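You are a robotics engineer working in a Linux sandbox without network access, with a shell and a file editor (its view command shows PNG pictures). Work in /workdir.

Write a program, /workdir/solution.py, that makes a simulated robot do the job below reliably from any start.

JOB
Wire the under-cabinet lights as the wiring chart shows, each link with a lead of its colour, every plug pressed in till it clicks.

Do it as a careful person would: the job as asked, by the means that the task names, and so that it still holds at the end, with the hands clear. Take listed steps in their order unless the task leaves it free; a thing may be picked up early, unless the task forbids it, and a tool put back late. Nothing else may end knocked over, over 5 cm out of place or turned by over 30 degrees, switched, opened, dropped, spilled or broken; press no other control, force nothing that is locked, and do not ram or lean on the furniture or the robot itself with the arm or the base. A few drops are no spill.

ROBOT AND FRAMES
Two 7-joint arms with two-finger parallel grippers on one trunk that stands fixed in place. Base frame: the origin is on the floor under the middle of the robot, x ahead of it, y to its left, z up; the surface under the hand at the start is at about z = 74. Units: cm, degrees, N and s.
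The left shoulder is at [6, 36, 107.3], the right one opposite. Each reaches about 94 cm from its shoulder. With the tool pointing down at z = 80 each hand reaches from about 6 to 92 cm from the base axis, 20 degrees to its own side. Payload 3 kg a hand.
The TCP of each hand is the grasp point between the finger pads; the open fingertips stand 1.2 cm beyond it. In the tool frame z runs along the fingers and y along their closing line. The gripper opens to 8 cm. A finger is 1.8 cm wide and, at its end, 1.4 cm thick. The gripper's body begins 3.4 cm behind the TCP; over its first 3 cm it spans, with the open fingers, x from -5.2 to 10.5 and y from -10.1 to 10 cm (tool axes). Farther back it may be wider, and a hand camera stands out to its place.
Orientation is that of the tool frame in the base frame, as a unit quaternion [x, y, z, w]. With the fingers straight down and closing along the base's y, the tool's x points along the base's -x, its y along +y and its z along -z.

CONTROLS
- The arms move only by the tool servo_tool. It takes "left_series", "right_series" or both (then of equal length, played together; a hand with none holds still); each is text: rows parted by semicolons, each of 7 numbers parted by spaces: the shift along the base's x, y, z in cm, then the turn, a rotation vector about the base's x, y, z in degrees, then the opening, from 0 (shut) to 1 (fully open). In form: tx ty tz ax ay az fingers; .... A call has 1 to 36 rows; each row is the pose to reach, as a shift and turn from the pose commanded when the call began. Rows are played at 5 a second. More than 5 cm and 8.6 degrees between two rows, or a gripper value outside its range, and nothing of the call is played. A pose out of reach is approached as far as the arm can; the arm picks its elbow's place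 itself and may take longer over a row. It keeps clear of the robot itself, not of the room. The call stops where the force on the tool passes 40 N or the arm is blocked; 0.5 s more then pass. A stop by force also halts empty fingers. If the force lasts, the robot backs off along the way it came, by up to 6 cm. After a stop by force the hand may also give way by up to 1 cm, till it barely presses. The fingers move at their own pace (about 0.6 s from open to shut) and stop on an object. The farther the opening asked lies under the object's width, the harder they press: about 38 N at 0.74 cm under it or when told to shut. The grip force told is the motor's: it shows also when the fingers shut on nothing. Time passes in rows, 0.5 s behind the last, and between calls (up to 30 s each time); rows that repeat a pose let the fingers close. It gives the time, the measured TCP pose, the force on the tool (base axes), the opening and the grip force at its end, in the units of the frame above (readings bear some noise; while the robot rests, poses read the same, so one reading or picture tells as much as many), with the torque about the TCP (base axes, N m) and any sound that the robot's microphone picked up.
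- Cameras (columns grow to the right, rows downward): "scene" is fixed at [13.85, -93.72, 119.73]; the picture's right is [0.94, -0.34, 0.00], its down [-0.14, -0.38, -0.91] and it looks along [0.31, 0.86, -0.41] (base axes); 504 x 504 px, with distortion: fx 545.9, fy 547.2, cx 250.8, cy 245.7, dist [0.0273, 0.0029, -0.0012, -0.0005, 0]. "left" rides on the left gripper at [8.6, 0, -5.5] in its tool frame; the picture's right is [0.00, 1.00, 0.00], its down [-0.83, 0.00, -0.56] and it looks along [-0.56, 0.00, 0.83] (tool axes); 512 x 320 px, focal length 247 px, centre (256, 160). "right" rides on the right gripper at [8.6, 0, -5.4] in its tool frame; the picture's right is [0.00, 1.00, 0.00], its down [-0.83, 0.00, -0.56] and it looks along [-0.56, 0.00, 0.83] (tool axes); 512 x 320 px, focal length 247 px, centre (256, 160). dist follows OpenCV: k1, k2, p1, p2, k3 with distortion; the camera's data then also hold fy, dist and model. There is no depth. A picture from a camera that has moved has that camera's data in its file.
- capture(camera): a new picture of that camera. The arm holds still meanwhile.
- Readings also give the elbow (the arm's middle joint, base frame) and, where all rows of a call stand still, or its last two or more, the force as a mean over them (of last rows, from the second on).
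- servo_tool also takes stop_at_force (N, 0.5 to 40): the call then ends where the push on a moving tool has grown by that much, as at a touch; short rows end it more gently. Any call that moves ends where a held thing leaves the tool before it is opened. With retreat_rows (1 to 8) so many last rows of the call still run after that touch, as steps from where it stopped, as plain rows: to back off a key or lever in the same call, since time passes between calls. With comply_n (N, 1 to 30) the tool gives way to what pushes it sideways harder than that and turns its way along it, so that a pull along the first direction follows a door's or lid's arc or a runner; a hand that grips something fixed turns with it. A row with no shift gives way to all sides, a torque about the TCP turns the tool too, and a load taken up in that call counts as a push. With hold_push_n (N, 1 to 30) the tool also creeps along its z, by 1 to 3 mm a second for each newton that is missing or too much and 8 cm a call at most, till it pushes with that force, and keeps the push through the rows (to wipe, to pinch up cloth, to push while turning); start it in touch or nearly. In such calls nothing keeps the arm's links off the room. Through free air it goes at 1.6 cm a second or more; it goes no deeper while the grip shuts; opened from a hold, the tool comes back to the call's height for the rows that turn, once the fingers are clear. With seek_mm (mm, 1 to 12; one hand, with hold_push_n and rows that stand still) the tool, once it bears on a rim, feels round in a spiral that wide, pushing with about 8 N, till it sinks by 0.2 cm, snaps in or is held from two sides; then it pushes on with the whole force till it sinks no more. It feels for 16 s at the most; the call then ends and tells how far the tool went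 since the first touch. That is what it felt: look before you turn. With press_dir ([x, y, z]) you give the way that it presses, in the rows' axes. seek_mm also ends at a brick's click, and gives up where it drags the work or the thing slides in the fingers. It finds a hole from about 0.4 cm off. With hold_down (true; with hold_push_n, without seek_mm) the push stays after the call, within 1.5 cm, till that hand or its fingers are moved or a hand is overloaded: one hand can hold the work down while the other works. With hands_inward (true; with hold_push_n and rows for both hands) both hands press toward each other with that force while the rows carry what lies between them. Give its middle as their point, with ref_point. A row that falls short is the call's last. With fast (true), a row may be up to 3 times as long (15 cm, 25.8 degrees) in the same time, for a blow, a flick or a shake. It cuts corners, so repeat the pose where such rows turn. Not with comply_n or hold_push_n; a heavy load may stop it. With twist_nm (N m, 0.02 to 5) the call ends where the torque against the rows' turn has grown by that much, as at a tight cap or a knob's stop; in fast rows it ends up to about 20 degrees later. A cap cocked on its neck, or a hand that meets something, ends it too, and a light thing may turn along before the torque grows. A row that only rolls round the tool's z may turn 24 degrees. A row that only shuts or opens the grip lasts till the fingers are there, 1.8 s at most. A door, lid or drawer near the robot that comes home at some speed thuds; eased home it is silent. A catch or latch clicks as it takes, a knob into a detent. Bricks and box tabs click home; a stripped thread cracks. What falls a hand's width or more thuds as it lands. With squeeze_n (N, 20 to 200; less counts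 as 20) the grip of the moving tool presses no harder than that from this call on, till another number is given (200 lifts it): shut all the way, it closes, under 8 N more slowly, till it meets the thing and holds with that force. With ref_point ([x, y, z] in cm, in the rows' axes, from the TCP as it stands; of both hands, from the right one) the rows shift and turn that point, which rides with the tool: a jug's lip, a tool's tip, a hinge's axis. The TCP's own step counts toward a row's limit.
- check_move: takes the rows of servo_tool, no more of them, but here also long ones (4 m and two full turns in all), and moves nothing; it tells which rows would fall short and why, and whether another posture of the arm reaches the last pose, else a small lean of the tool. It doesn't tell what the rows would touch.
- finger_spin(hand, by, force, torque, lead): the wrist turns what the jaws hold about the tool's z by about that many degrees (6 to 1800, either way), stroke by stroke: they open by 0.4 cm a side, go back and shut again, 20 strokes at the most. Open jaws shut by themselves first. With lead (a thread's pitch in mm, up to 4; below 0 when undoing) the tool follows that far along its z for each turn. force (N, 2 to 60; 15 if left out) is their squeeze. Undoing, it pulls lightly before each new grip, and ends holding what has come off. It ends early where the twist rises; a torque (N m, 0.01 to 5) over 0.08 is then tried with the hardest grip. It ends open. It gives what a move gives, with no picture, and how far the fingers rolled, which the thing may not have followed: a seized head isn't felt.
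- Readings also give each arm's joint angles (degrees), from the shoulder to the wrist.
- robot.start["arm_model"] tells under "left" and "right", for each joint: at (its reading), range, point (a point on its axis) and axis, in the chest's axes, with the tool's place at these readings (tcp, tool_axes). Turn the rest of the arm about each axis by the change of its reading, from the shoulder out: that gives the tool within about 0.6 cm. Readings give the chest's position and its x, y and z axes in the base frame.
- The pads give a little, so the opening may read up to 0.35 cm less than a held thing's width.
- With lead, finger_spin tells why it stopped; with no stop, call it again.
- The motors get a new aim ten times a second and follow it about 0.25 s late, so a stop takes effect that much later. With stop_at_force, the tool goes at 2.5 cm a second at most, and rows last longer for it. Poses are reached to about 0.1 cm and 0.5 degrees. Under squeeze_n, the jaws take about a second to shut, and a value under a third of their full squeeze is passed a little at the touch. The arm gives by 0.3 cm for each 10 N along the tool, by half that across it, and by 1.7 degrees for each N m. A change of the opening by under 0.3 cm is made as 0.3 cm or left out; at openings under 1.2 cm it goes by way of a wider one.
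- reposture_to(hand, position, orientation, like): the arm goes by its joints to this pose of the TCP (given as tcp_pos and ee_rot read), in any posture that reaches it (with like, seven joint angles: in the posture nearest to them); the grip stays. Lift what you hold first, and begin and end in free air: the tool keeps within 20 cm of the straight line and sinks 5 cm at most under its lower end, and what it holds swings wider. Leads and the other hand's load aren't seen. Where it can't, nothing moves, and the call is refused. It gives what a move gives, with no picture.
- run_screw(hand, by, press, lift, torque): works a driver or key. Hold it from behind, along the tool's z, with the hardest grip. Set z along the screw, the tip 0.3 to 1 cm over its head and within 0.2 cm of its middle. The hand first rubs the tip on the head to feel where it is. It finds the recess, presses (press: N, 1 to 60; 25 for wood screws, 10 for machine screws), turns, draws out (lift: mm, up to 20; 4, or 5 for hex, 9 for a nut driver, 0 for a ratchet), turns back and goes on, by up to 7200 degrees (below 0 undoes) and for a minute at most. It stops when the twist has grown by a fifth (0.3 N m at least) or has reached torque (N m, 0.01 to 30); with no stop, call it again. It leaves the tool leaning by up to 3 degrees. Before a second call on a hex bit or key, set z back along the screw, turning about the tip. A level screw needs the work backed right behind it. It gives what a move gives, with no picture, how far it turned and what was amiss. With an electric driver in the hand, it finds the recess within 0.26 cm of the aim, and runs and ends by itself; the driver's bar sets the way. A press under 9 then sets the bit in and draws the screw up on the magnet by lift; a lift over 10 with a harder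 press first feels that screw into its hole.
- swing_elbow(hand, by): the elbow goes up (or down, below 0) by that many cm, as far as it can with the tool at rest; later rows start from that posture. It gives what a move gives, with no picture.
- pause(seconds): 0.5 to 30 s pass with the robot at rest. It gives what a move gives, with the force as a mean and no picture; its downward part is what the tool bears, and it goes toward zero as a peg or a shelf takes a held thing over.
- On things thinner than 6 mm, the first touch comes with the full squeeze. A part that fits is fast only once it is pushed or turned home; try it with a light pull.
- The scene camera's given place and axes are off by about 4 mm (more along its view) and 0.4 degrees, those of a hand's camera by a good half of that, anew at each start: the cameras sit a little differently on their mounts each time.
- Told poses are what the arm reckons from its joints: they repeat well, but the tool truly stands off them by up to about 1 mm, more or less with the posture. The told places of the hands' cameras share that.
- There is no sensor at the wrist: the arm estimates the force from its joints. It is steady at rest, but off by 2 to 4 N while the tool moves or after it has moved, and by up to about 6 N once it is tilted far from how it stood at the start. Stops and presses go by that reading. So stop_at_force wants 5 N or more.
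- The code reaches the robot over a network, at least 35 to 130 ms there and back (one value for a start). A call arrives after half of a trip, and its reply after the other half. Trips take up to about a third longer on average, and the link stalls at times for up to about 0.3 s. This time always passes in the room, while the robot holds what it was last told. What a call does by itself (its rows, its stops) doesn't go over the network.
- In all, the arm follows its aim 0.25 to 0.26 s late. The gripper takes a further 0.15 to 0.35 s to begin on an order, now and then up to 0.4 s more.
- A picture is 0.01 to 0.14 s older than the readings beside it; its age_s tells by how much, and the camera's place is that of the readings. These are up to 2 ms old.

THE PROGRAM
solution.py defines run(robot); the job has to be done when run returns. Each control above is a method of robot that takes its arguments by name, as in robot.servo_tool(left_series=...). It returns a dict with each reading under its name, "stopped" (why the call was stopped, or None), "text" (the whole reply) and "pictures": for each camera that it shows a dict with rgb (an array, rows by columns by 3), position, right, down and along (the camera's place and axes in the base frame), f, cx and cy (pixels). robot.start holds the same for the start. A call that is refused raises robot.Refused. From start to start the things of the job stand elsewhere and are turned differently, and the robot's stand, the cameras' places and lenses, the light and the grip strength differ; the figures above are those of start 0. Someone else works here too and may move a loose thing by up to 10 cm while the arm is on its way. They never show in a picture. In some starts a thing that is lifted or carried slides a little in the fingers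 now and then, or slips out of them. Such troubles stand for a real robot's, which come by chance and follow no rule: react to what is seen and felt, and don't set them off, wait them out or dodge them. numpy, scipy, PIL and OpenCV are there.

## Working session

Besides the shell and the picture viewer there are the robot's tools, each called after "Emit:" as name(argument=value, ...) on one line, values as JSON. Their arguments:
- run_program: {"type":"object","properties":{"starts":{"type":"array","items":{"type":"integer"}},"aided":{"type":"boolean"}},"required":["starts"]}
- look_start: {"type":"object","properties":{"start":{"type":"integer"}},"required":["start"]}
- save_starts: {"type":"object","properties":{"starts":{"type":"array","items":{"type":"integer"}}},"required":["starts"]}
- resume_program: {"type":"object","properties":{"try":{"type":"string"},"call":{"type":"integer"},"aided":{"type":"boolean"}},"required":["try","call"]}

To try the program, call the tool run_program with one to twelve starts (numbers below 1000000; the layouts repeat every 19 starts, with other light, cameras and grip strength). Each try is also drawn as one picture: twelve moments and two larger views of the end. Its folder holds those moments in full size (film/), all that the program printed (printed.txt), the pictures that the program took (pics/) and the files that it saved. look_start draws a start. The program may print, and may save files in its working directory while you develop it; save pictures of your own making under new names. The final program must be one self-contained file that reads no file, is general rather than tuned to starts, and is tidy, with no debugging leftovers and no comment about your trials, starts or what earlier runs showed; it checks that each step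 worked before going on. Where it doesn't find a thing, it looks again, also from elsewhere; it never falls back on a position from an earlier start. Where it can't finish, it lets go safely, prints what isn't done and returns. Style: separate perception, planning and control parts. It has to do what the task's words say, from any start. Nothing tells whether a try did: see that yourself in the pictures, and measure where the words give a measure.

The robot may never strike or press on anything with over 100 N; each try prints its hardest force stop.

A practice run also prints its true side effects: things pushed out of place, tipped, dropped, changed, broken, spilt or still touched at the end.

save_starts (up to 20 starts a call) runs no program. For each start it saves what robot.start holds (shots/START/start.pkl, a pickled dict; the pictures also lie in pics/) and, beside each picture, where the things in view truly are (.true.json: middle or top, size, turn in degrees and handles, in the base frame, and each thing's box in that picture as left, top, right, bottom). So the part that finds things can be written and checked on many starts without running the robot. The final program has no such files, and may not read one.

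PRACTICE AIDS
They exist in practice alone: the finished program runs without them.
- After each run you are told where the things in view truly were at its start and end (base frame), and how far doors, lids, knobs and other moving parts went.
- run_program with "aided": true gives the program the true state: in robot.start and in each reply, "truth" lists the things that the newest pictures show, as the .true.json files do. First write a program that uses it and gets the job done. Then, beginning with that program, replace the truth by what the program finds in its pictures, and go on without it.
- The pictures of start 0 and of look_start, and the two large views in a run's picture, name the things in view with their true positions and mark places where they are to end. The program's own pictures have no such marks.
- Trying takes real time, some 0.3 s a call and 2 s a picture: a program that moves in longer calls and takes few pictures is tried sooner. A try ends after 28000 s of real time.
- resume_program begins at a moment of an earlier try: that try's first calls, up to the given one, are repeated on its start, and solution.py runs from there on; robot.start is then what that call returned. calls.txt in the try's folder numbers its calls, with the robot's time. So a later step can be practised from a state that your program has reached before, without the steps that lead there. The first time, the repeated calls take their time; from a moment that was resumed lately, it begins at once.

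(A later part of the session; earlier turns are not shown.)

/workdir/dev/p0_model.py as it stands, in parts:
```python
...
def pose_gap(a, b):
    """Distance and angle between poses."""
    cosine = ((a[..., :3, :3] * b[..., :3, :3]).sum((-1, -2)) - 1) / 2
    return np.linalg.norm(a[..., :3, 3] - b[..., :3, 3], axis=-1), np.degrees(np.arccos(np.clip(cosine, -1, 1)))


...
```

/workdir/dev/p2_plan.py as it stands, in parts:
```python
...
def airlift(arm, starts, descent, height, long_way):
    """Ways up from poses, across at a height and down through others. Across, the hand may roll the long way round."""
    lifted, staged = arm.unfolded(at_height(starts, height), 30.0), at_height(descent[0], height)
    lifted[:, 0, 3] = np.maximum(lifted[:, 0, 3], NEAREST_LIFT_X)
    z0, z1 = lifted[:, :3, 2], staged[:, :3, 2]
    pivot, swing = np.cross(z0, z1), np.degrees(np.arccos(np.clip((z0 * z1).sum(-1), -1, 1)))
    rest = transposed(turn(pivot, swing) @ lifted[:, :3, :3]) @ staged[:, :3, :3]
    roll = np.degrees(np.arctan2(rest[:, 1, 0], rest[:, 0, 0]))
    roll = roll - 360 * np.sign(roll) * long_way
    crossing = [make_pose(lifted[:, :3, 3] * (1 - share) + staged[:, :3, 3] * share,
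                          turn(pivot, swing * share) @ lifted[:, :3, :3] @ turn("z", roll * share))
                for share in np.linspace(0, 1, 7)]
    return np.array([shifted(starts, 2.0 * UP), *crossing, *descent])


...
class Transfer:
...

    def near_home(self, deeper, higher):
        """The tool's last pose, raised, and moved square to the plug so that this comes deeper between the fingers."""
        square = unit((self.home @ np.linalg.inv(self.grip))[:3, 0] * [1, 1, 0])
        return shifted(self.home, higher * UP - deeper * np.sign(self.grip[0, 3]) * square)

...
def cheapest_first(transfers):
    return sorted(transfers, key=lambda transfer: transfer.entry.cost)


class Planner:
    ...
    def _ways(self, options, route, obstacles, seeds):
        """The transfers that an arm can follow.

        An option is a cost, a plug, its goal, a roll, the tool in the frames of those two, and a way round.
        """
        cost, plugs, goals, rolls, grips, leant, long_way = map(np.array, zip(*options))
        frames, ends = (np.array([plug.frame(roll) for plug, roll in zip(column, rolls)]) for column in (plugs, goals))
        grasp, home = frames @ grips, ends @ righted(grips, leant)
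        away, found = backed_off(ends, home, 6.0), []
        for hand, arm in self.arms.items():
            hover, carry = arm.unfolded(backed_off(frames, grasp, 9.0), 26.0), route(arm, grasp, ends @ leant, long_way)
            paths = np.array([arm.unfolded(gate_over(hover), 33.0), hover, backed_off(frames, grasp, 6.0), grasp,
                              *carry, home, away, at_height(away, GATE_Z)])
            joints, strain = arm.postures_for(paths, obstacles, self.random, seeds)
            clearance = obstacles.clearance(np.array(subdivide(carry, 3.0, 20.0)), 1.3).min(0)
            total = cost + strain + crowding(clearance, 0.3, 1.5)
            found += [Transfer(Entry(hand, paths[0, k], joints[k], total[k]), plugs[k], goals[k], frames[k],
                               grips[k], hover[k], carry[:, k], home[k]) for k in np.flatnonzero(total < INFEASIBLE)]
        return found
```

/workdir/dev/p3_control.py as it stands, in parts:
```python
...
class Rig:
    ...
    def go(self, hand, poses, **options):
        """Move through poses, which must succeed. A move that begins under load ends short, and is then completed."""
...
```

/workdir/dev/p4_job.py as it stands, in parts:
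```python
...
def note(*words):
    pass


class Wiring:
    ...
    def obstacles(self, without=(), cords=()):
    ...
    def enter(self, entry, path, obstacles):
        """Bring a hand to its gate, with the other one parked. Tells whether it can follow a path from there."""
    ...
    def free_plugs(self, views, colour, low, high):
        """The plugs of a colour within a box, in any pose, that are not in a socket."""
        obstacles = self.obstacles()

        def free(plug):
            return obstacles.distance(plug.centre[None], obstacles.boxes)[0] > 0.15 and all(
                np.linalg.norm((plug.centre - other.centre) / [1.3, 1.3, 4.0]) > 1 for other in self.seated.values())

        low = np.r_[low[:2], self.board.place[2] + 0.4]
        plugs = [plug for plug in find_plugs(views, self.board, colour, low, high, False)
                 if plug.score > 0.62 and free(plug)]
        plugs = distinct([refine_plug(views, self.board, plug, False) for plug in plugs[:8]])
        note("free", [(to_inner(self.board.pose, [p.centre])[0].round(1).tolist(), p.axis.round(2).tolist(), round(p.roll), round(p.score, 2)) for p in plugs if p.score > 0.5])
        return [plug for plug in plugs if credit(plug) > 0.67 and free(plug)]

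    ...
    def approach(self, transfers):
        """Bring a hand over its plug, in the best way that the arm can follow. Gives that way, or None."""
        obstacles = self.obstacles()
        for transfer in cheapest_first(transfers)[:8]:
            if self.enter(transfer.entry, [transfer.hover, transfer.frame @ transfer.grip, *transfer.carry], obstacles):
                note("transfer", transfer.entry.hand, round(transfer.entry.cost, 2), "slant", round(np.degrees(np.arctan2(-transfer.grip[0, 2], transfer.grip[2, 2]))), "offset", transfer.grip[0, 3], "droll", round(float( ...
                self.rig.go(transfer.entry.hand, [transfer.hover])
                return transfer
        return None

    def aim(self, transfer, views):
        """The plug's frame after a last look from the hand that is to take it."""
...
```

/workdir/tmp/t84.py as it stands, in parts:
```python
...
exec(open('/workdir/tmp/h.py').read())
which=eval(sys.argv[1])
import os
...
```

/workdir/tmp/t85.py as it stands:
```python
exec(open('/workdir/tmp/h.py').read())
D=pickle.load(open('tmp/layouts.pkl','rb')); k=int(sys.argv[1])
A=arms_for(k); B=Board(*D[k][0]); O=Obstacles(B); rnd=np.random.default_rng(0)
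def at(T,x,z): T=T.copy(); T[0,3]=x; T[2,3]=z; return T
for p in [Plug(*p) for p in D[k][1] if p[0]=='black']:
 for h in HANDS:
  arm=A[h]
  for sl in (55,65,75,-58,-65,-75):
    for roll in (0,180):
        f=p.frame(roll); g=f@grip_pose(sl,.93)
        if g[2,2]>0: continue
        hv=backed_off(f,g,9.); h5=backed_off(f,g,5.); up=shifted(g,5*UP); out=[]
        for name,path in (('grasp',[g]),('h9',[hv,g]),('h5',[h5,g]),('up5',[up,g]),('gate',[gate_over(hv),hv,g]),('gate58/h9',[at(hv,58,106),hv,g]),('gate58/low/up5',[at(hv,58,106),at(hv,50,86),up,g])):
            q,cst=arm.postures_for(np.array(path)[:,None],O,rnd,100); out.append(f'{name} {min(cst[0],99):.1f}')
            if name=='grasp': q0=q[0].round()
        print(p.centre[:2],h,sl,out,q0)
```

```bash
cd /workdir; cat dev/p0_model.py; cat dev/p1_percept.py
```

```text
"""Wire the under-cabinet lights: six leads, each plugged into the two sockets that the chart names.

Parts: the model of the things, perception, planning, control, and the job that ties them together.
Lengths are in cm, angles in degrees, and poses are 4 x 4 matrices in the base frame.
"""
import itertools
import re
from dataclasses import dataclass

import cv2
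import numpy as np
from scipy import ndimage
from scipy.optimize import least_squares
from scipy.spatial.transform import Rotation

# ======================================================================================================
# Model: the chart, the board, a lead and the hand
# ======================================================================================================

HANDS = ("left", "right")
SIDE = {"left": 1.0, "right": -1.0}
TABLE_Z = 74.0
UP = np.array([0.0, 0.0, 1.0])

# The chart's links. The first socket of each is in the front row; the crowded hub is served first.
LINKS = (
    ("white", "hub 2", "range IN"),
    ("white", "hub 1", "sink IN"),
    ("white", "hub 3", "nook IN"),
    ("red", "dimmer OUT", "hub IN"),
    ("black", "driver OUT", "dimmer IN"),
    ("blue", "corner IN", "range OUT"),
)
COLOURS = ("white", "red", "black", "blue")

# Board frame: origin on the table under the middle of the front edge, x to the back, y to the left.
SOCKETS = {
    "driver OUT": (3.85, 27.44, 4.8),
    "dimmer IN": (3.85, 20.28, 4.4),
    "dimmer OUT": (3.85, 13.68, 4.4),
    "hub IN": (3.85, 5.85, 4.4),
    "hub 1": (3.85, 1.65, 4.4),
    "hub 2": (3.85, -2.52, 4.4),
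    "hub 3": (3.85, -6.70, 4.4),
    "nook IN": (3.85, -15.18, 3.8),
    "corner IN": (3.85, -29.12, 3.8),
    "sink IN": (11.85, 6.96, 3.8),
    "range IN": (11.85, -6.94, 3.8),
    "range OUT": (11.85, -32.88, 3.8),
}
PLAIN_SOCKETS = ("dimmer IN", "dimmer OUT", "nook IN", "corner IN", "sink IN", "range IN", "range OUT")

# Boxes (x from, x to, y from, y to, top) with their shade.
PLATE = (0.0, 16.6, -40.0, 40.0, 1.6)
DEVICES = (
    ((1.05, 5.75, 25.5, 29.9, 4.8), "dark"),
    ((1.05, 5.75, 29.9, 37.2, 4.8), "mixed"),
    ((1.05, 5.55, 12.05, 21.8, 4.4), "light"),
    ((1.05, 5.55, -8.8, 8.0, 4.4), "dark"),
    ((1.6, 5.1, -16.6, -13.8, 3.8), "light"),
    ((0.7, 6.3, -22.5, -16.9, 3.8), "light"),
    ((1.6, 5.1, -30.5, -27.8, 3.8), "light"),
    ((0.7, 6.3, -36.4, -30.8, 3.8), "light"),
    ((9.5, 13.1, 5.2, 34.7, 3.8), "light"),
    ((9.5, 13.1, -34.7, -5.2, 3.8), "light"),
    ((15.1, 16.7, -40.0, 40.0, 4.5), "dark"),
)
WORKTOP = (-29.0, -0.5, -54.0, 54.0, 1.5)      # the room before the board in which loose plugs lie
KNOB = (2.7, 5.1, 15.7, 18.2, 4.9)
NEIGHBOUR = (-28.0, 30.0, -120.0, -54.0, 9.0)   # the next workplace on the bench, with its parts
CHART_FOOT, CHART_LEAN, CHART_TOP, CHART_HALF_WIDTH = 17.5, 31.0, 27.5, 32.0

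# A plug, measured back from its tip, and its cord.
PIN_END, BODY_END, RELIEF_END = 1.0, 3.6, 4.8
BODY_MIDDLE = (PIN_END + BODY_END) / 2
BODY_HALF, CORD_RADIUS, CORD_LENGTH, PLUG_SPACING = 0.65, 0.23, 25.0, 4.5

# Boxes of the hand in the tool frame (lower corner, upper corner).
HAND_BOXES = (
    ((-2.5, -10.1, -5.5), (2.5, 10.1, -3.4)),
    ((-3.2, -10.1, -12.6), (3.2, 10.1, -5.5)),
    ((-5.25, -1.7, -8.2), (-2.0, 1.7, -4.6)),
    ((7.6, -1.2, -7.4), (10.5, 1.2, -4.9)),
    ((3.2, -0.5, -10.0), (8.4, 0.5, -7.2)),
)


def finger_boxes(width):
    """Boxes of both fingers in the tool frame at this opening."""
    half = width / 2
    one = (((-0.9, half, -1.0), (0.9, half + 1.45, 1.2)), ((-1.05, half + 0.3, -3.4), (1.05, half + 2.6, -1.0)))
    other = tuple(((a[0], -b[1], a[2]), (b[0], -a[1], b[2])) for a, b in one)
    return one + other


# ======================================================================================================
# Geometry
# ======================================================================================================

def unit(v):
    v = np.asarray(v, float)
    return v / np.maximum(np.linalg.norm(v, axis=-1, keepdims=True), 1e-9)


def turn(axis, degrees):
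    """Rotation matrices about an axis, given as a letter or as vectors."""
    axis = np.eye(3)["xyz".index(axis)] if isinstance(axis, str) else unit(axis)
    vectors = axis * np.radians(np.asarray(degrees, float))[..., None]
    return Rotation.from_rotvec(vectors.reshape(-1, 3)).as_matrix().reshape(vectors.shape + (3,))


def rotation_vector(matrices):
    """Rotation vectors, in degrees."""
    vectors = Rotation.from_matrix(matrices.reshape(-1, 3, 3)).as_rotvec(degrees=True)
    return vectors.reshape(matrices.shape[:-1])


def transposed(matrices):
    return np.swapaxes(matrices, -1, -2)


def make_pose(position, rotation):
    position, rotation = np.asarray(position, float), np.asarray(rotation, float)
    pose = np.zeros(np.broadcast_shapes(position.shape[:-1], rotation.shape[:-2]) + (4, 4))
    pose[..., :3, :3], pose[..., :3, 3], pose[..., 3, 3] = rotation, position, 1.0
    return pose


def shifted(pose, by):
    return make_pose(pose[..., :3, 3] + by, pose[..., :3, :3])


def to_outer(pose, points):
    """Points given in the frame of a pose, in the frame that the pose is given in."""
    return np.asarray(points, float) @ transposed(pose[..., :3, :3]) + pose[..., None, :3, 3]


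def to_inner(pose, points):
    return (np.asarray(points, float) - pose[..., None, :3, 3]) @ pose[..., :3, :3]


def pose_gap(a, b):
    """Distance and angle between poses."""
    cosine = ((a[..., :3, :3] * b[..., :3, :3]).sum((-1, -2)) - 1) / 2
    return np.linalg.norm(a[..., :3, 3] - b[..., :3, 3], axis=-1), np.degrees(np.arccos(np.clip(cosine, -1, 1)))


def blend(a, b, share):
    """The pose at a share of the straight way from a to b."""
    vector = rotation_vector(b[..., :3, :3] @ transposed(a[..., :3, :3]))
    rotation = turn(vector, np.linalg.norm(vector, axis=-1) * share) @ a[..., :3, :3]
    return make_pose(a[..., :3, 3] * (1 - share) + b[..., :3, 3] * share, rotation)


def subdivide(poses, step, angle):
    """Poses along a path (first axis), without its start, at most a step and an angle apart."""
    fine = []
    for a, b in zip(poses[:-1], poses[1:]):
        distance, rotation = pose_gap(a, b)
        count = int(max(1, np.ceil(max(np.max(distance) / step, np.max(rotation) / angle))))
        fine += [blend(a, b, (k + 1) / count) for k in range(count)]
    return fine


def box_corners(low, high):
    return np.array(list(itertools.product(*zip(low, high))), float)


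def box_distance(points, low, high):
    """Signed distance of points from a box."""
    gap = np.maximum(np.asarray(low, points.dtype) - points, points - np.asarray(high, points.dtype))
    return np.sqrt((np.maximum(gap, 0) ** 2).sum(-1)) + np.minimum(gap.max(-1), 0)


def standing_box(box):
    """Lower and upper corner of a box that stands on the table."""
    return (box[0], box[2], 0.0), (box[1], box[3], box[4])


def across(axis):
    """Two directions square to an axis; the second is level."""
    level = unit(np.cross(UP, axis) + [0.0, 1e-6, 0.0])
    return np.cross(level, axis), level


DOWN = np.diag([-1.0, 1.0, -1.0])


@dataclass(eq=False)
class Plug:
    """A plug: the middle of its body, the direction to its tip, and how far it is rolled from level."""
    colour: str
    centre: np.ndarray
    axis: np.ndarray
    roll: float = 0.0
    score: float = 1.0

    def frame(self, roll=0.0):
        """The frame at the tip: z along the plug, y square to a face, or rolled on by an angle."""
        return make_pose(self.at(0), np.c_[np.array(across(self.axis)).T, self.axis] @ turn("z", self.roll + roll))

    def with_pose(self, centre, axis, roll):
        """This plug moved a little, and rolled on by an angle."""
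        face, (steep, level) = self.frame(roll)[:3, 1], across(axis)
        return Plug(self.colour, centre, axis, np.degrees(np.arctan2(-face @ steep, face @ level)), self.score)

    def rolled(self, angle):
        return Plug(self.colour, self.centre, self.axis, self.roll + angle, self.score)

    def facing(self, direction, step=90.0):
        """This plug, rolled by whole steps so that its frame's y looks most nearly in a direction."""
        x, y, _ = direction @ self.frame()[:3, :3]
        return self.rolled(step * np.round(np.degrees(np.arctan2(-x, y)) / step))

    def gap(self, other):
        return np.linalg.norm(self.centre - other.centre)

    def at(self, back):
        """Points on the axis, measured back from the tip."""
        return self.centre + np.multiply.outer(BODY_MIDDLE - np.asarray(back, float), self.axis)

    @property
    def lying(self):
        return abs(self.axis[2]) < 0.14 and self.centre[2] < TABLE_Z + BODY_HALF + 0.35


class Board:
    """The board with the devices, at a pose."""

    def __init__(self, x, y, z, yaw):
        self.place = np.array([x, y, z, yaw], float)
        self.pose = make_pose([x, y, z], turn("z", yaw))

    def point(self, local):
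        return to_outer(self.pose, [local])[0]

    def socket(self, name):
        return self.point(SOCKETS[name])

    def seated_plug(self, colour, name):
        return Plug(colour, self.socket(name) + (BODY_MIDDLE - PIN_END) * UP, -UP)

    def holds(self, plug):
        return any(plug.gap(self.seated_plug(plug.colour, name)) < 0.1 for name in SOCKETS)


# ======================================================================================================
# Perception
# ======================================================================================================

def ramp(values, low, high):
    return np.clip((values - low) / (high - low), 0.0, 1.0)


WOOD = np.array([0.19, 0.28])       # the table's redness and yellowness in neutral light


class View:
    """A picture of a hand's camera. `mount` corrects the camera's place (cm) and axes (degrees)."""

    def __init__(self, picture, hand, tool_pose, width, mount):
        self.hand, self.mount, self.tool_pose, self.width = hand, mount, tool_pose, width
        self.told_origin = np.array(picture["position"], float)
        self.told_axes = np.array([picture["right"], picture["down"], picture["along"]], float).T
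        self.focal, self.centre = picture["f"], np.array([picture["cx"], picture["cy"]])
        self.rgb = np.asarray(picture["rgb"])
        self.shape = self.rgb.shape[:2]
        self.free = ~self.cover([to_outer(tool_pose, box_corners(*box)) for box in finger_boxes(width)], 11)
        self.features = self._features()
        self.maps = {}

    def _features(self):
        """Brightness, redness and yellowness as logarithms, each less that of the wooden table."""
        log = np.log(cv2.GaussianBlur(self.rgb.astype(np.float32), (0, 0), 0.6) + 10)
        features = np.dstack([log.mean(2), log[..., 0] - log[..., 1], log[..., 1] - log[..., 2]])
        samples = features[self.free][::7]
        wood = np.r_[np.median(samples[:, 0]), WOOD]
        for reach in (0.12, 0.07, 0.05):
            near = samples[np.linalg.norm(samples[:, 1:] - wood[1:], axis=1) < reach]
            wood = np.median(near, axis=0) if len(near) > 200 else wood
        return (features - wood).astype(np.float32)

    def camera(self, mount=None):
        mount = self.mount if mount is None else mount
        axes = self.told_axes @ Rotation.from_rotvec(mount[3:], degrees=True).as_matrix()
        return self.told_origin + self.told_axes @ mount[:3], axes

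    def project(self, points, camera=None):
        """Pixel indices (column, row) of points, and their depths."""
        origin, axes = camera or self.camera()
        local = (np.asarray(points) - origin) @ axes
        depth = np.maximum(local[..., 2], 0.5)
        return self.centre - 0.5 + self.focal * local[..., :2] / depth[..., None], depth

    def cover(self, solids, margin):
        """The pixels that convex solids, given by their corners, cover."""
        mask = np.zeros(self.shape, np.uint8)
        for corners in solids:
            pixels, depth = self.project(corners)
            if depth.max() > 0.5:
                cv2.fillConvexPoly(mask, cv2.convexHull(np.round(pixels).astype(np.int32)), 1)
        return cv2.dilate(mask, np.ones((margin, margin), np.uint8)) > 0

    def sample(self, image, points, usable=None):
        """Values of an image at points, and whether each could be seen."""
        pixels, _ = self.project(points)
        column, row = np.round(pixels[..., 0]).astype(int), np.round(pixels[..., 1]).astype(int)
        inside = (column >= 0) & (column < self.shape[1]) & (row >= 0) & (row < self.shape[0])
        column, row = np.where(inside, column, 0), np.where(inside, row, 0)
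        return image[row, column], inside & (self.free if usable is None else usable)[row, column]

    def colour_map(self, colour, board):
        """How much each pixel looks like a lead of this colour, and the pixels where that tells something."""
        if colour not in self.maps:
            light, red, yellow = np.moveaxis(self.features, 2, 0)
            grey = -self.features[..., 1:] @ WOOD / (WOOD @ WOOD)
            neutral = ramp(-grey, -2.2, -1.7) * ramp(-red, -0.1, 0.0)
            likeness = {
                "red": ramp(red, 0.15, 0.55) * ramp(-yellow, -0.25, -0.05),
                "blue": ramp(grey, 1.15, 2.7),
                "white": ramp(grey, 0.25, 0.75) * neutral * ramp(light, -0.25, 0.1),
                "black": neutral * np.maximum(ramp(grey, 0.2, 0.7) * ramp(-light, -0.2, 0.1), ramp(-light, 0.6, 1.0)),
            }[colour]
            alike = {"white": ("light", "mixed"), "black": ("dark", "mixed")}.get(colour, ())
            solids = [to_outer(board.pose, box_corners((box[0], box[2], PLATE[4]), (box[1], box[3], box[4])))
                      for box, shade in DEVICES if shade in alike]
            self.maps[colour] = likeness.astype(np.float32), self.free & ~self.cover(solids, 5)
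        return self.maps[colour]


# ---------------------------------------------------------------------------------------- the board

def board_pattern():
    """Points of the board with the weights that their brightness and yellowness get in a match."""
    points, weights = [], []
    for (x0, x1, y0, y1, top), shade in DEVICES[:-1]:
        if shade != "mixed":
            for x, y in itertools.product((x0 + 0.7, x1 - 0.7), np.linspace(y0 + 0.6, y1 - 0.6, 6)):
                points.append((x, y, top))
                weights.append((1.0 if shade == "light" else -2.5, -1.0))
    for y in np.linspace(-39, 39, 30):
        points += [(0.4, y, PLATE[4]), (8.7, y, PLATE[4]), (-1.2, y, 0.0)]
        weights += [(0.0, 2.0), (0.0, 1.0), (0.0, -1.0)]
    for x, y in itertools.product((2.0, 4.0), (23.6, 10.0, -11.3, -25.1, 39.0, -38.5)):
        points.append((x, y, PLATE[4]))
        weights.append((0.0, 3.0))
    return np.array(points), np.array(weights)


def find_board(views):
    """The board's rough pose, by matching its pattern of light, dark and orange parts; None if not seen."""
    cell, pad = 0.4, 115
    points, weights = board_pattern()
< truncated lines 354-401 >
...) / mass.sum())[0]


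def align_board(board, views):
    """The pose near a rough one at which all sockets together best meet dark holes; print beside them does not."""
    maps = {name: [hole_map(view, board.socket(name)) for view in views] for name in PLAIN_SOCKETS}
    maps = {name: cv2.GaussianBlur(np.mean([dark for dark in darks if dark is not None] or [HOLE_GRID[..., 2]], axis=0),
                                   (0, 0), 2.0) for name, darks in maps.items()}
    best = (-1.0, board)
    for yaw in np.arange(-3.5, 3.6, 0.25):
        turned = Board(*board.place + [0, 0, 0, yaw])
        match = sum(ndimage.shift(dark, (board.socket(name) - turned.socket(name))[:2] / HOLE_CELL, order=0)
                    for name, dark in maps.items())
        peak = np.unravel_index(match.argmax(), match.shape)
        best = max(best, (match[peak], Board(*turned.place + np.r_[HOLE_GRID[peak], 0])), key=lambda item: item[0])
    return best[1]


def refine_board(board, views, mounts):
    """Fit the board's pose and the cameras' mounts to the holes seen. None, where they do not bear the fit out."""
    spread = np.array([5, 5, 0.03, 5] + 2 * [0.15, 0.15, 0.15, 0.2, 0.2, 0.2])
    prior = np.r_[board.place[:2], TABLE_Z, board.place[3], np.zeros(12)]
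    for mount in mounts.values():
        mount[:] = 0.0
    board = align_board(board, views)
    for reach in (0.8, 0.6):
        holes = [(view, name, find_hole(view, board.socket(name), reach)) for view in views for name in PLAIN_SOCKETS]
        holes = [hole for hole in holes if hole[2] is not None]
        if len(holes) < 8:
            return None

        def misfit(values):
            trial, mount = Board(*values[:4]), dict(zip(HANDS, values[4:].reshape(2, 6)))
            return np.array([view.project(trial.socket(name), view.camera(mount[view.hand]))[0] - pixel
                             for view, name, pixel in holes]) / 0.8

        fit = least_squares(lambda values: np.r_[misfit(values).ravel(), (values - prior) / spread],
                            np.r_[board.place, mounts["left"], mounts["right"]], loss="soft_l1", x_scale=spread)
        board = Board(*fit.x[:4])
        mounts["left"][:], mounts["right"][:] = fit.x[4:].reshape(2, 6)
    agreeing = [name for (_, name, _), error in zip(holes, misfit(fit.x)) if np.linalg.norm(error) < 2.5]
    in_view = sum(hole_map(view, board.socket(name)) is not None for view in views for name in PLAIN_SOCKETS)
    note("board", board.place, len(agreeing), in_view, mounts)
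    return board if len(set(agreeing)) >= 6 and len(agreeing) > 0.7 * in_view else None


# ---------------------------------------------------------------------------------------- the plugs

# Probes around a plug's outline: (back from the tip, sideways), in groups with a weight each.
PROBES = (
    (0.75, [(back, side) for back in (1.4, 2.3, 3.2) for side in (-0.4, 0.0, 0.4)]),
    (0.25, [(back, 0.0) for back in (4.0, 4.5, 5.0, 5.5)]),
    (-0.45, [(back, side) for back in (1.5, 2.3, 3.1) for side in (-1.2, 1.2)]),
    (-0.30, [(0.3, -0.6), (0.3, 0.6), (-0.5, 0.0), (-0.9, 0.0)]),
    (-0.25, [(back, side) for back in (4.6, 5.2) for side in (-0.75, 0.75)]),
)


def plug_scores(views, board, colour, centres, axes):
    """How well plugs at these poses agree with the pictures, up to 1, and from how many views they are seen."""
    total, count = 0.0, 0.0
    for view in views:
        likeness, usable = view.colour_map(colour, board)
        sideways = unit(np.cross(axes, centres - view.camera()[0]))
        score, share = 0.0, None
        for weight, probes in PROBES:
            back, side = np.array(probes).T[..., None]
            points = centres[..., None, :] + (BODY_MIDDLE - back) * axes[..., None, :] + side * sideways[..., None, :]
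            values, seen = view.sample(likeness, points, usable)
            score = score + weight * ((values * seen).sum(-1) + 0.02) / (seen.sum(-1) + 0.06)
            share = seen.mean(-1) ** 2 if share is None else share
        total, count = total + score * share, count + share
    return total / np.maximum(count, 0.8), count


def ring(radius, back):
    angles = np.arange(8) * np.pi / 4
    return np.c_[radius * np.cos(angles), radius * np.sin(angles), np.full(8, -back)]


# A plug's parts in its own frame: the corners of a convex core, and how far the part stands out around it.
BODY_PART = (box_corners((-0.45, -0.45, -BODY_END + 0.2), (0.45, 0.45, -PIN_END - 0.2)), BODY_HALF - 0.45)
RELIEF_PART = (np.r_[ring(0.42, BODY_END), ring(0.27, RELIEF_END)], 0.0)
PIN_PART = (np.array([(0.0, 0.0, -0.25), (0.0, 0.0, -PIN_END)]), 0.3)


def outline_distance(view, camera, pixels, frame, part):
    """Signed distance (pixels) from the outline of a plug's part."""
    corners, depth = view.project(to_outer(frame, part[0]), camera)
    corners = corners[cv2.convexHull(corners.astype(np.float32), returnPoints=False)[:, 0]]
    edges, offsets = np.roll(corners, -1, axis=0) - corners, pixels[:, None] - corners
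    share = np.clip((offsets * edges).sum(-1) / np.maximum((edges ** 2).sum(-1), 1e-9), 0, 1)
    distance = np.sqrt(((offsets - share[..., None] * edges) ** 2).sum(-1).min(1))
    inside = (edges[:, 0] * offsets[..., 1] - edges[:, 1] * offsets[..., 0] > 0).all(1)
    return np.where(inside, -distance, distance) - part[1] * view.focal / depth.mean()


def coloured_distance(view, camera, pixels, frame):
    return np.minimum(*(outline_distance(view, camera, pixels, frame, part) for part in (BODY_PART, RELIEF_PART)))


def outline_patch(view, board, colour, frame, band):
    """The telling pixels within a band (cm) of a plug's outline, with their likeness to its colour."""
    likeness, usable = view.colour_map(colour, board)
    (middle, end), depth = view.project(to_outer(frame, [(0, 0, -BODY_MIDDLE), (0, 0, -RELIEF_END + 0.3)]))
    scale, camera = view.focal / depth[0], view.camera()
    span = np.arange(-int(3.2 * scale), int(3.2 * scale) + 1, 1 + int(scale // 18))
    pixels = np.dstack(np.meshgrid(span + int(middle[0]), span + int(middle[1]))).reshape(-1, 2)
    pixels = pixels[((pixels >= 0) & (pixels < view.shape[::-1])).all(1)]
    distance = coloured_distance(view, camera, pixels, frame)
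    on_pin = (outline_distance(view, camera, pixels, frame, PIN_PART) < 0.1 * scale) & (distance > -0.1 * scale)
    on_cord = (pixels - end) @ (end - middle) > 0
    pixels = pixels[(np.abs(distance) < band * scale) & ~on_pin & ~on_cord & usable[pixels[:, 1], pixels[:, 0]]]
    return view, camera, pixels, likeness[pixels[:, 1], pixels[:, 0]]


def refine_plug(views, board, plug, lying):
    """Fit a plug's outline to the pictures; a lying plug is kept flat on the table."""
    if lying:
        plug = plug.with_pose(np.r_[plug.centre[:2], board.place[2] + BODY_HALF], unit(plug.axis * [1, 1, 0]), 0.0)
    free = np.array([1, 1, not lying, not lying, 1, not lying])
    spread = np.array([1.5, 1.5, 1.5, 0.6, 0.6, 2.0, 0.15])

    def moved(values):
        moves = values[:6] * free
        axis = unit(plug.axis + moves[3:5] @ np.array(across(plug.axis)))
        return plug.with_pose(plug.centre + moves[:3], axis, np.degrees(moves[5]))

    def misfit(values):
        frame = moved(values).frame()
        return np.concatenate([values / spread] + [
            0.5 - 0.5 * np.tanh((coloured_distance(view, camera, pixels, frame) - values[6]) / softness) - likeness
            for view, camera, pixels, likeness in patches])

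    for band, softness in ((0.8, 2.5), (0.5, 1.5), (0.35, 1.2)):
        patches = [outline_patch(view, board, plug.colour, plug.frame(), band) for view in views]
        patches = [patch for patch in patches if len(patch[2]) > 30]
        if not patches:
            return Plug(plug.colour, plug.centre, plug.axis, score=0.0)
        starts = [np.array([0, 0, 0, 0, 0, roll, 0]) + 1e-3 for roll in np.radians([0, -15, 15, -30, 30, 45])]
        start = min(starts, key=lambda values: (misfit(values) ** 2).sum())
        plug = moved(least_squares(misfit, start, x_scale=0.1 * spread, max_nfev=10, ftol=1e-3).x)
    plug.score = float(plug_scores(views, board, plug.colour, plug.centre, plug.axis)[0])
    return plug


def confirm_plug(views, board, plug):
    """A plug fitted anew to more pictures; unchanged where the fit strays, as onto a like plug behind it."""
    fitted = refine_plug(views, board, plug, plug.lying)
    before = float(plug_scores(views, board, plug.colour, plug.centre, plug.axis)[0])
    return fitted if fitted.score > before - 0.05 else plug


def sphere_directions(count):
    k = np.arange(count) + 0.5
    height, angle = 1 - 2 * k / count, k * np.pi * (3 - np.sqrt(5))
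    return np.c_[np.sqrt(1 - height ** 2)[:, None] * np.c_[np.cos(angle), np.sin(angle)], height]


def find_plugs(views, board, colour, low, high, lying):
    """The plugs of a colour within a box, best first. With `lying`, only those flat on the table."""
    cell = 0.3
    heights = [board.place[2] + BODY_HALF] if lying else np.arange(low[2], high[2], cell)
    grid = np.stack(np.meshgrid(np.arange(low[0], high[0], cell), np.arange(low[1], high[1], cell), heights,
                                indexing="ij"), -1).astype(np.float32)
    total, count = 0.0, 0.0
    for view in views:
        likeness, usable = view.colour_map(colour, board)
        scale = view.focal / np.linalg.norm(view.camera()[0] - (np.add(low, high) / 2))
        blobs = cv2.GaussianBlur(likeness, (0, 0), 0.36 * scale) - 0.6 * cv2.GaussianBlur(likeness, (0, 0), 1.5 * scale)
        values, seen = view.sample(blobs, grid, usable)
        total, count = total + values * seen, count + seen
    least_views = 1 if lying else 2
    thickness = total / np.maximum(count, 1) * (count >= least_views) + 0.01 * count
    peaks = (thickness == ndimage.maximum_filter(thickness, 5)) & (thickness > 0.4)
    if lying:
        angles = np.radians(np.arange(0, 360, 10))
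        axes = np.c_[np.cos(angles), np.sin(angles), np.zeros_like(angles)]
    else:
        axes = sphere_directions(300)
    guesses = []
    for peak in grid[peaks][np.argsort(-thickness[peaks])[:60]]:
        centres = peak + np.multiply.outer([-0.8, -0.4, 0.0, 0.4, 0.8], axes)
        scores, _ = plug_scores(views, board, colour, centres, np.broadcast_to(axes, centres.shape))
        i, j = np.unravel_index(scores.argmax(), scores.shape)
        guesses.append(Plug(colour, centres[i, j], axes[j], score=scores[i, j]))
    plugs, random = [], np.random.default_rng(0)
    level = np.array([1, 1, not lying])
    for plug in sorted(guesses, key=lambda plug: -plug.score)[:24]:
        for spread in (0.3, 0.15):
            centres = plug.centre + np.r_[[np.zeros(3)], random.normal(0, spread, (200, 3)) * level]
            axes = unit(plug.axis + np.r_[[np.zeros(3)], random.normal(0, 0.4 * spread, (200, 3)) * level])
            scores, seen_from = plug_scores(views, board, colour, centres, axes)
            best = np.argsort(-scores)[:6]
            plug = Plug(colour, centres[best].mean(0), unit(axes[best].mean(0)), score=scores[best].mean())
        if plug.score > 0.55 and seen_from[best[0]] > least_views - 0.6:
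            plugs.append(plug)
    return distinct(plugs)


def distinct(plugs):
    """The plugs, best first, without those that take up the room of a better one."""
    kept = []
    for plug in sorted(plugs, key=lambda plug: -plug.score):
        if all(np.linalg.norm(plug.centre - other.at([1.5, 2.3, 3.3, 4.5]), axis=1).min() > 1.1 for other in kept):
            kept.append(plug)
    return kept


def trace_cord(views, board, plug):
    """Points 1 cm apart along the cord that leaves a plug: the smooth run that best agrees with the pictures."""
    maps = [(view, *view.colour_map(plug.colour, board)) for view in views]
    maps = [(view, cv2.GaussianBlur(likeness, (0, 0), 1.3) - 0.7 * cv2.GaussianBlur(likeness, (0, 0), 9.0), usable)
            for view, likeness, usable in maps]
    bends = np.concatenate([np.zeros((1, 2)), ring(0.15, 0)[:, :2], ring(0.32, 0)[:, :2], ring(0.55, 0)[:, :2]])
    runs, headings, scores = plug.at([RELIEF_END])[None], -plug.axis[None], np.zeros(1)
    for _ in range(20):
        headings = unit(headings[:, None] + bends @ np.stack(across(headings), 1)).reshape(-1, 3)
        runs = np.repeat(runs, len(bends), axis=0)
        headings[:, 2] = np.maximum(headings[:, 2], board.place[2] + CORD_RADIUS - runs[:, -1, 2])
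        headings = unit(headings)
        points = runs[:, -1] + headings
        values, seen = np.array([view.sample(ridges, points, usable) for view, ridges, usable in maps]).swapaxes(0, 1)
        scores = ((scores[:, None] - 0.5 * (bends ** 2).sum(1)).ravel() - 0.01 * (points[:, 2] - board.place[2])
                  + (values * seen).sum(0) / (seen.sum(0) + 0.5))
        order = np.argsort(-scores)[:6000]
        _, firsts = np.unique(np.round(np.c_[points, headings][order] / 0.3), axis=0, return_index=True)
        kept = order[np.sort(firsts)[:600]]
        runs, headings, scores = np.concatenate([runs, points[:, None]], 1)[kept], headings[kept], scores[kept]
    return runs[0]


def is_missing(views, board, plug):
    """Whether the pictures show that a plug is not at its place."""
    values = []
    for view in views:
        likeness, usable = view.colour_map(plug.colour, board)
        sideways = unit(np.cross(plug.axis, plug.centre - view.camera()[0]))
        points = plug.at(np.arange(1.6, RELIEF_END, 0.3))[:, None] + np.multiply.outer([-0.25, 0.0, 0.25], sideways)
        samples, seen = view.sample(likeness, points, usable)
        values += list(samples.max(1)[seen.all(1)])
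    return len(values) >= 5 and np.mean(values) < 0.55


def credit(plug):
    """How far a plug that was found is to be believed; high in the air it is more likely a bend of a cord."""
    return plug.score - 0.02 * (plug.centre[2] - TABLE_Z)


def leads_to(cord, seated):
    return np.linalg.norm(cord - seated.at(RELIEF_END), axis=1).min() < 5.5


def hangs_on(plug, cord, seated):
    """Whether a plug belongs to a seated one: its cord rises toward that one, or was traced to it."""
    return (plug.axis[2] < -0.2 and np.linalg.norm(plug.at(RELIEF_END + 8) - seated.at(RELIEF_END)) < 15
            or plug.score > 0.8 and leads_to(cord, seated))


def oddness(one, other):
    """How unlike the two ends of a lead at rest, side by side and parallel, two plugs are."""
    return (abs(one.gap(other) - PLUG_SPACING) + abs((other.centre - one.centre) @ one.axis)
            + 4 * np.linalg.norm(other.axis - one.axis))


def pair_up(plugs):
    """The pairs of plugs that look like the two ends of one lead."""
    pairs = [pair for pair in itertools.combinations(plugs, 2) if pair[0].colour == pair[1].colour]
    leads = []
    for pair in sorted(pairs, key=lambda pair: oddness(*pair) - 6 * (pair[0].score + pair[1].score)):
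        if oddness(*pair) < 6 and not any(plug in lead for lead in leads for plug in pair):
            leads.append(pair)
    return leads
```

```bash
cd /workdir; python - <<'E'
p='dev/p4_job.py'; s=open(p).read()
old=s[s.index("        obstacles = self.obstacles()\n        for transfer in cheapest_first(transfers)[:8]:"):s.index("                note(\"transfer\"")]
new='''        obstacles, untried, refused = self.obstacles(), list(transfers), []
        while untried and len(refused) < 10:
            untried.sort(key=lambda transfer: transfer.entry.cost + sum(map(transfer.resembles, refused)))
            transfer = untried.pop(0)
            if self.enter(transfer.entry, [transfer.hover, transfer.frame @ transfer.grip, *transfer.carry], obstacles):
'''
s=s.replace(old,new)
s=s.replace('''                self.rig.go(transfer.entry.hand, [transfer.hover])
                return transfer
        return None
''','''                self.rig.go(transfer.entry.hand, [transfer.hover])
                return transfer
            refused.append(transfer)
        return None
''')
open(p,'w').write(s)
p='dev/p2_plan.py'; s=open(p).read()
s=s.replace('''    def near_home(self, deeper, higher):''','''    def resembles(self, other):
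        return self.entry.hand == other.entry.hand and pose_gap(self.hover, other.hover)[0] < 3.0

    def near_home(self, deeper, higher):''')
open(p,'w').write(s)
E
sed -n 205,225p dev/p4_job.py | cut -c1-160
sed -e 's/26.0), route/29.0), route/; s/gate_over(hover), 33.0)/gate_over(hover), 38.0)/; s/height), 30.0)/height), 34.0)/' dev/p2_plan.py > tmp/p2_alt.py; cat tmp/h.py; cat dev/load.py
```

```text
        lying = [plug for plug in self.loose if plug.colour == colour]
        for guess in distinct(stray(self.free_plugs(views, colour, low, high) + lying))[:4]:
            plugs, views = self.look_around(colour, guess.centre, 2.0 * (guess.centre[0] > self.board.place[0]))
            if stray(plugs):
                return sorted(stray(plugs), key=guess.gap)[:2], views
        return [], []

    def find_loose(self, colour, socket):
        """Plugs of an unplugged lead, each facing the way its cord bends, and pictures of them. A stray comes first."""
        random = self.planner.random.random
        views = self.survey() if self.survey_due or not self.resting_leads(colour) else []
        leads = self.resting_leads(colour)
        doubted = views and self.planner.variety * random() > 0.8
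        if not leads or doubted or views and len(leads) < self.leads_unplugged(colour) and random() < 0.7:
            known = [] if doubted else [plug for lead, _ in leads for plug in lead]
            plugs, views = self.find_stray(colour, views, known)
            cords = [trace_cord(views, self.board, plug) for plug in plugs]
            if plugs:
                return [plug.facing(cord[15] - cord[4]) for plug, cord in zip(plugs, cords)], views
        if not leads:
            raise Setback(f"no loose {colour} lead is to be seen")
exec(open('/workdir/dev/load.py').read())
import re,collections
def arms_for(start):
    s=pickle.load(open(f'/workdir/shots/{start%19}/start.pkl','rb'))
    chest=make_pose(s['chest position'],np.array(s['chest axes']).T)
    return {h:Arm(s['arm_model'][h],chest,SIDE[h]) for h in HANDS}
def bplug(B,c,p,a,roll=0): return Plug(c,B.point(p),unit(B.pose[:3,:3]@np.array(a,float)),roll)
FLAT=[(150,(60,5.92,74,0),[(-1.5,-8.6,0.9),(-0.21,-0.98,-0.05),-29]),(150,(60,5.92,74,0),[(-3.4,-7.0,1.1),(-0.34,-0.94,-0.06),-42]),
(150,(60,5.92,74,0),[(-4.3,-6.5,0.9),(-0.66,-0.75,-0.05),-38]),(105,(65,1,74,0),[(-6.7,-3.9,1.2),(-0.8,0.59,-0.11),15]),
(105,(65,1,74,0),[(-3.1,0.6,0.9),(-0.28,0.95,-0.12),2]),(105,(65,1,74,0),[(-6.2,-3.3,1.0),(-0.74,0.66,-0.13),14]),(105,(65,1,74,0),[(-3.5,6.4,0.8),(-0.1,0.99,-0.03),-12])]
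def steps(run):
    t=open(f'/workdir/runs/{run}/trace.txt').read(); m=re.search(r'\nboard \[(.*?)\] \d+ \d+ (\{.*\})',t)
    B=Board(*np.array(m[1].split(),float)); mounts=eval(m[2],{'array':np.array}); return B,mounts,t.split('=====')[1:]
def step_views(L,mounts,s,until='\nfree'):
    return [oldview(L[int(i)],mounts) for i in re.findall(r'capture (?:left|right) #(\d+)',s.split(until)[0])]
import sys,glob,pickle,json,numpy as np,cv2,time
np.set_printoptions(precision=2,suppress=True,linewidth=200)
for f in sorted(glob.glob('/workdir/dev/p[0-9]_*.py')): exec(compile(open(f).read(),f,'exec'))
def oldview(e,mounts):
    tag,h,p,st=e
    T=make_pose(st[h+'_tcp_pos'],Rotation.from_quat(st[h+'_ee_rot']).as_matrix())
    return View(p,h,T,st[h+'_gripper_width'],mounts[h])
def mont(ims, cols):
    h=max(i.shape[0] for i in ims); w=max(i.shape[1] for i in ims)
    M=np.zeros(((len(ims)+cols-1)//cols*h,cols*w,3),np.uint8)
    for k,i in enumerate(ims): M[(k//cols)*h:(k//cols)*h+i.shape[0],(k%cols)*w:(k%cols)*w+i.shape[1]]=i
    return M
def draw(v,plugs=(),board=None,txt='',sc=1,base=None):
    im=np.ascontiguousarray((v.rgb if base is None else base)[:,:,::-1]).copy()
    if sc!=1: im=cv2.resize(im,None,fx=sc,fy=sc,interpolation=cv2.INTER_CUBIC)
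    P=lambda X: tuple(int(round(c)) for c in (v.project(X)[0]+.5)*sc-.5)
    if board is not None:
        for n in SOCKETS: cv2.circle(im,P(board.socket(n)),1,(0,255,0),-1)
    for p in plugs:
        cv2.line(im,P(p.at(0)),P(p.at(4.8)),(0,200,0),1); cv2.circle(im,P(p.at(0)),2,(255,0,255),-1)
        cv2.circle(im,P(p.at(1)),1,(0,255,255),-1);cv2.circle(im,P(p.at(3.6)),1,(0,255,255),-1)
    im=np.ascontiguousarray(im[::-1,::-1]); cv2.putText(im,txt,(5,im.shape[0]-8),0,0.5,(0,255,255),1); return im
def loadlog(run):
    L=pickle.load(open(f'/workdir/runs/{run}/log.pkl','rb'))
    for e in L:
        if isinstance(e[2]['rgb'],bytes): e[2]['rgb']=cv2.imdecode(np.frombuffer(e[2]['rgb'],'u1'),1)
    return L
```

```bash
cd /workdir; sed "s#^which=eval#exec(open('/workdir/tmp/p2_alt.py').read())\nwhich=eval#" tmp/t84.py > tmp/t84b.py; (python tmp/t84.py "[6,8,0,3,14]" > tmp/a.txt &  python tmp/t84b.py "[6,8,0,3,14]" > tmp/b.txt; wait); cat tmp/a.txt; echo; cat tmp/b.txt
```

```text
 6 x49 r  2.0 s40  | r  2.5 s-58 | l  2.9 s-65 | r  4.5 s46  | r 21.3 s-65 | r  2.0 s40 
 8 x50 r  1.8 s40  | l  2.5 s40  | l  2.9 s-65 | r  3.0 s40  | l  3.8 s-58 | l  2.1 s46 
 0 x50 l  2.4 s40  | r  1.8 s40  | r  3.3 s-58 | r  2.9 s46  | r  2.1 s40  | l  2.2 s40 
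 3 x64 l  2.2 s40  | r  2.2 s40  | l  2.9 s40  | r  2.4 s40  | l  3.9 s-58 | r  2.4 s40 
14 x50 l  3.6 s46  | l  2.6 s40  | l  3.2 s46  | r  2.3 s40  | r  2.3 s40  | l  2.2 s40 

 6 x49 r  2.0 s40  | r  2.5 s-58 | l  2.9 s-65 | r  4.5 s46  | r 21.3 s-65 | r  2.0 s40 
 8 x50 r  1.8 s40  | l  2.5 s40  | r  2.5 s40  | r  3.0 s40  | l  3.6 s-58 | l  2.1 s40 
 0 x50 l  2.4 s40  | r  1.8 s40  | r  3.4 s-58 | r  2.9 s46  | r  2.1 s40  | l  2.2 s40 
 3 x64 l  2.2 s40  | r  2.2 s40  | l  2.9 s40  | r  2.4 s40  | l  3.1 s-58 | r  2.4 s40 
14 x50 l  3.6 s46  | l  2.6 s40  | l  3.0 s40  | r  2.8 s40  | r  2.3 s40  | l  2.1 s40 
```

```bash
cd /workdir; python tmp/t85.py 6 | cut -c1-260; grep -n "transfer\|=====\|SETBACK" runs/036_start139/printed.txt | head; ls runs/036_start139 runs/*101
```

```text
[35.86 39.34] left 55 ['grasp 99.0', 'h9 99.0', 'h5 99.0', 'up5 99.0', 'gate 99.0', 'gate58/h9 99.0', 'gate58/low/up5 99.0'] [ -63.   22.   46.  167. -159.   41.  -25.]
[35.86 39.34] left 65 ['grasp 1.0', 'h9 2.4', 'h5 1.5', 'up5 1.4', 'gate 99.0', 'gate58/h9 99.0', 'gate58/low/up5 2.1'] [ -71.   25.   49.  163. -148.   30.  -41.]
[35.86 39.34] left 75 ['grasp 0.5', 'h9 99.0', 'h5 1.3', 'up5 1.3', 'gate 99.0', 'gate58/h9 99.0', 'gate58/low/up5 2.4'] [ -74.   28.   48.  160. -131.   23.  -62.]
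[35.86 39.34] left -58 ['grasp 2.5', 'h9 99.0', 'h5 99.0', 'up5 2.6', 'gate 99.0', 'gate58/h9 99.0', 'gate58/low/up5 99.0'] [-69. -70. 130. 166. 155.  39. -56.]
[35.86 39.34] left -65 ['grasp 1.0', 'h9 2.4', 'h5 1.4', 'up5 1.1', 'gate 99.0', 'gate58/h9 99.0', 'gate58/low/up5 1.1'] [-84. -55. 124. 164. 146.  33. -71.]
[35.86 39.34] left -75 ['grasp 0.4', 'h9 99.0', 'h5 1.1', 'up5 1.0', 'gate 99.0', 'gate58/h9 99.0', 'gate58/low/up5 1.1'] [ 69.  33. -48. 159. 134.  17. -87.]
[35.86 39.34] right 55 ['grasp 99.0', 'h9 99.0', 'h5 99.0', 'up5 99.0', 'gate 99.0', 'gate58/h9 99.0', 'gate58/low/up5 99.0'] [  89.   70.  -26.   69.  -14.   27. -105.]
[35.86 39.34] right 65 ['grasp 0.3', 'h9 0.8', 'h5 0.5', 'up5 0.3', 'gate 0.8', 'gate58/h9 99.0', 'gate58/low/up5 99.0'] [ 56.  71.  26.  60. -61.  47. -96.]
[35.86 39.34] right 75 ['grasp 0.6', 'h9 0.6', 'h5 0.6', 'up5 0.6', 'gate 99.0', 'gate58/h9 99.0', 'gate58/low/up5 99.0'] [  54.   76.   33.   53.  -54.   54. -107.]
[35.86 39.34] right -58 ['grasp 1.1', 'h9 99.0', 'h5 99.0', 'up5 1.2', 'gate 99.0', 'gate58/h9 99.0', 'gate58/low/up5 99.0'] [ 79.  67. -12.  67. -30.  32.  80.]
[35.86 39.34] right -65 ['grasp 0.3', 'h9 0.8', 'h5 0.5', 'up5 0.3', 'gate 0.8', 'gate58/h9 99.0', 'gate58/low/up5 99.0'] [ 57.  71.  25.  60. -60.  47.  83.]
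[35.86 39.34] right -75 ['grasp 0.6', 'h9 0.6', 'h5 0.6', 'up5 0.7', 'gate 99.0', 'gate58/h9 99.0', 'gate58/low/up5 99.0'] [ 55.  75.  30.  53. -51.  53.  72.]
[34.54 43.41] left 55 ['grasp 99.0', 'h9 99.0', 'h5 99.0', 'up5 99.0', 'gate 99.0', 'gate58/h9 99.0', 'gate58/low/up5 99.0'] [  78.  -39. -123.  168. -164.   43.  -55.]
[34.54 43.41] left 65 ['grasp 1.5', 'h9 99.0', 'h5 2.1', 'up5 1.7', 'gate 99.0', 'gate58/h9 99.0', 'gate58/low/up5 2.2'] [  79.  -38. -123.  165. -149.   34.  -66.]
[34.54 43.41] left 75 ['grasp 0.5', 'h9 99.0', 'h5 1.3', 'up5 1.3', 'gate 99.0', 'gate58/h9 99.0', 'gate58/low/up5 1.8'] [ -82.   27.   46.  160. -135.   20.  -67.]
[34.54 43.41] left -58 ['grasp 99.0', 'h9 99.0', 'h5 99.0', 'up5 99.0', 'gate 99.0', 'gate58/h9 99.0', 'gate58/low/up5 99.0'] [-122.   61.   55.  170. -160.   49.   93.]
[34.54 43.41] left -65 ['grasp 1.5', 'h9 99.0', 'h5 2.0', 'up5 1.6', 'gate 99.0', 'gate58/h9 99.0', 'gate58/low/up5 1.6'] [-96. -49. 123. 165. 149.  36. -89.]
[34.54 43.41] left -75 ['grasp 0.5', 'h9 99.0', 'h5 1.3', 'up5 1.1', 'gate 99.0', 'gate58/h9 99.0', 'gate58/low/up5 2.0'] [ 59.  31. -48. 160. 135.  20. -99.]
[34.54 43.41] right 55 ['grasp 99.0', 'h9 99.0', 'h5 99.0', 'up5 99.0', 'gate 99.0', 'gate58/h9 99.0', 'gate58/low/up5 99.0'] [   1.   80.  113.  104.   89.  -10. -159.]
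[34.54 43.41] right 65 ['grasp 99.0', 'h9 99.0', 'h5 99.0', 'up5 99.0', 'gate 99.0', 'gate58/h9 99.0', 'gate58/low/up5 99.0'] [ 62.  50.  50.  61.  64. -33. 119.]
[34.54 43.41] right 75 ['grasp 99.0', 'h9 99.0', 'h5 99.0', 'up5 99.0', 'gate 99.0', 'gate58/h9 99.0', 'gate58/low/up5 99.0'] [ 164.  -86. -107.   94. -102.   75.  -77.]
[34.54 43.41] right -58 ['grasp 99.0', 'h9 99.0', 'h5 99.0', 'up5 99.0', 'gate 99.0', 'gate58/h9 99.0', 'gate58/low/up5 99.0'] [-131.  -99.  164.    6.   69.  -30.   27.]
[34.54 43.41] right -65 ['grasp 99.0', 'h9 99.0', 'h5 99.0', 'up5 99.0', 'gate 99.0', 'gate58/h9 99.0', 'gate58/low/up5 99.0'] [ -61.  -99.  159.    6.  161.  -33. -162.]
[34.54 43.41] right -75 ['grasp 99.0', 'h9 99.0', 'h5 99.0', 'up5 99.0', 'gate 99.0', 'gate58/h9 99.0', 'gate58/low/up5 99.0'] [  75.   99.   36.    6.  142.  -33. -138.]
runs/028_start101:
calls.txt
film
film.png
log.pkl
pics
printed.txt
solution.py
trace.txt

runs/036_start139:
calls.txt
film
film.png
log.pkl
pics
printed.txt
solution.py
trace.txt
```

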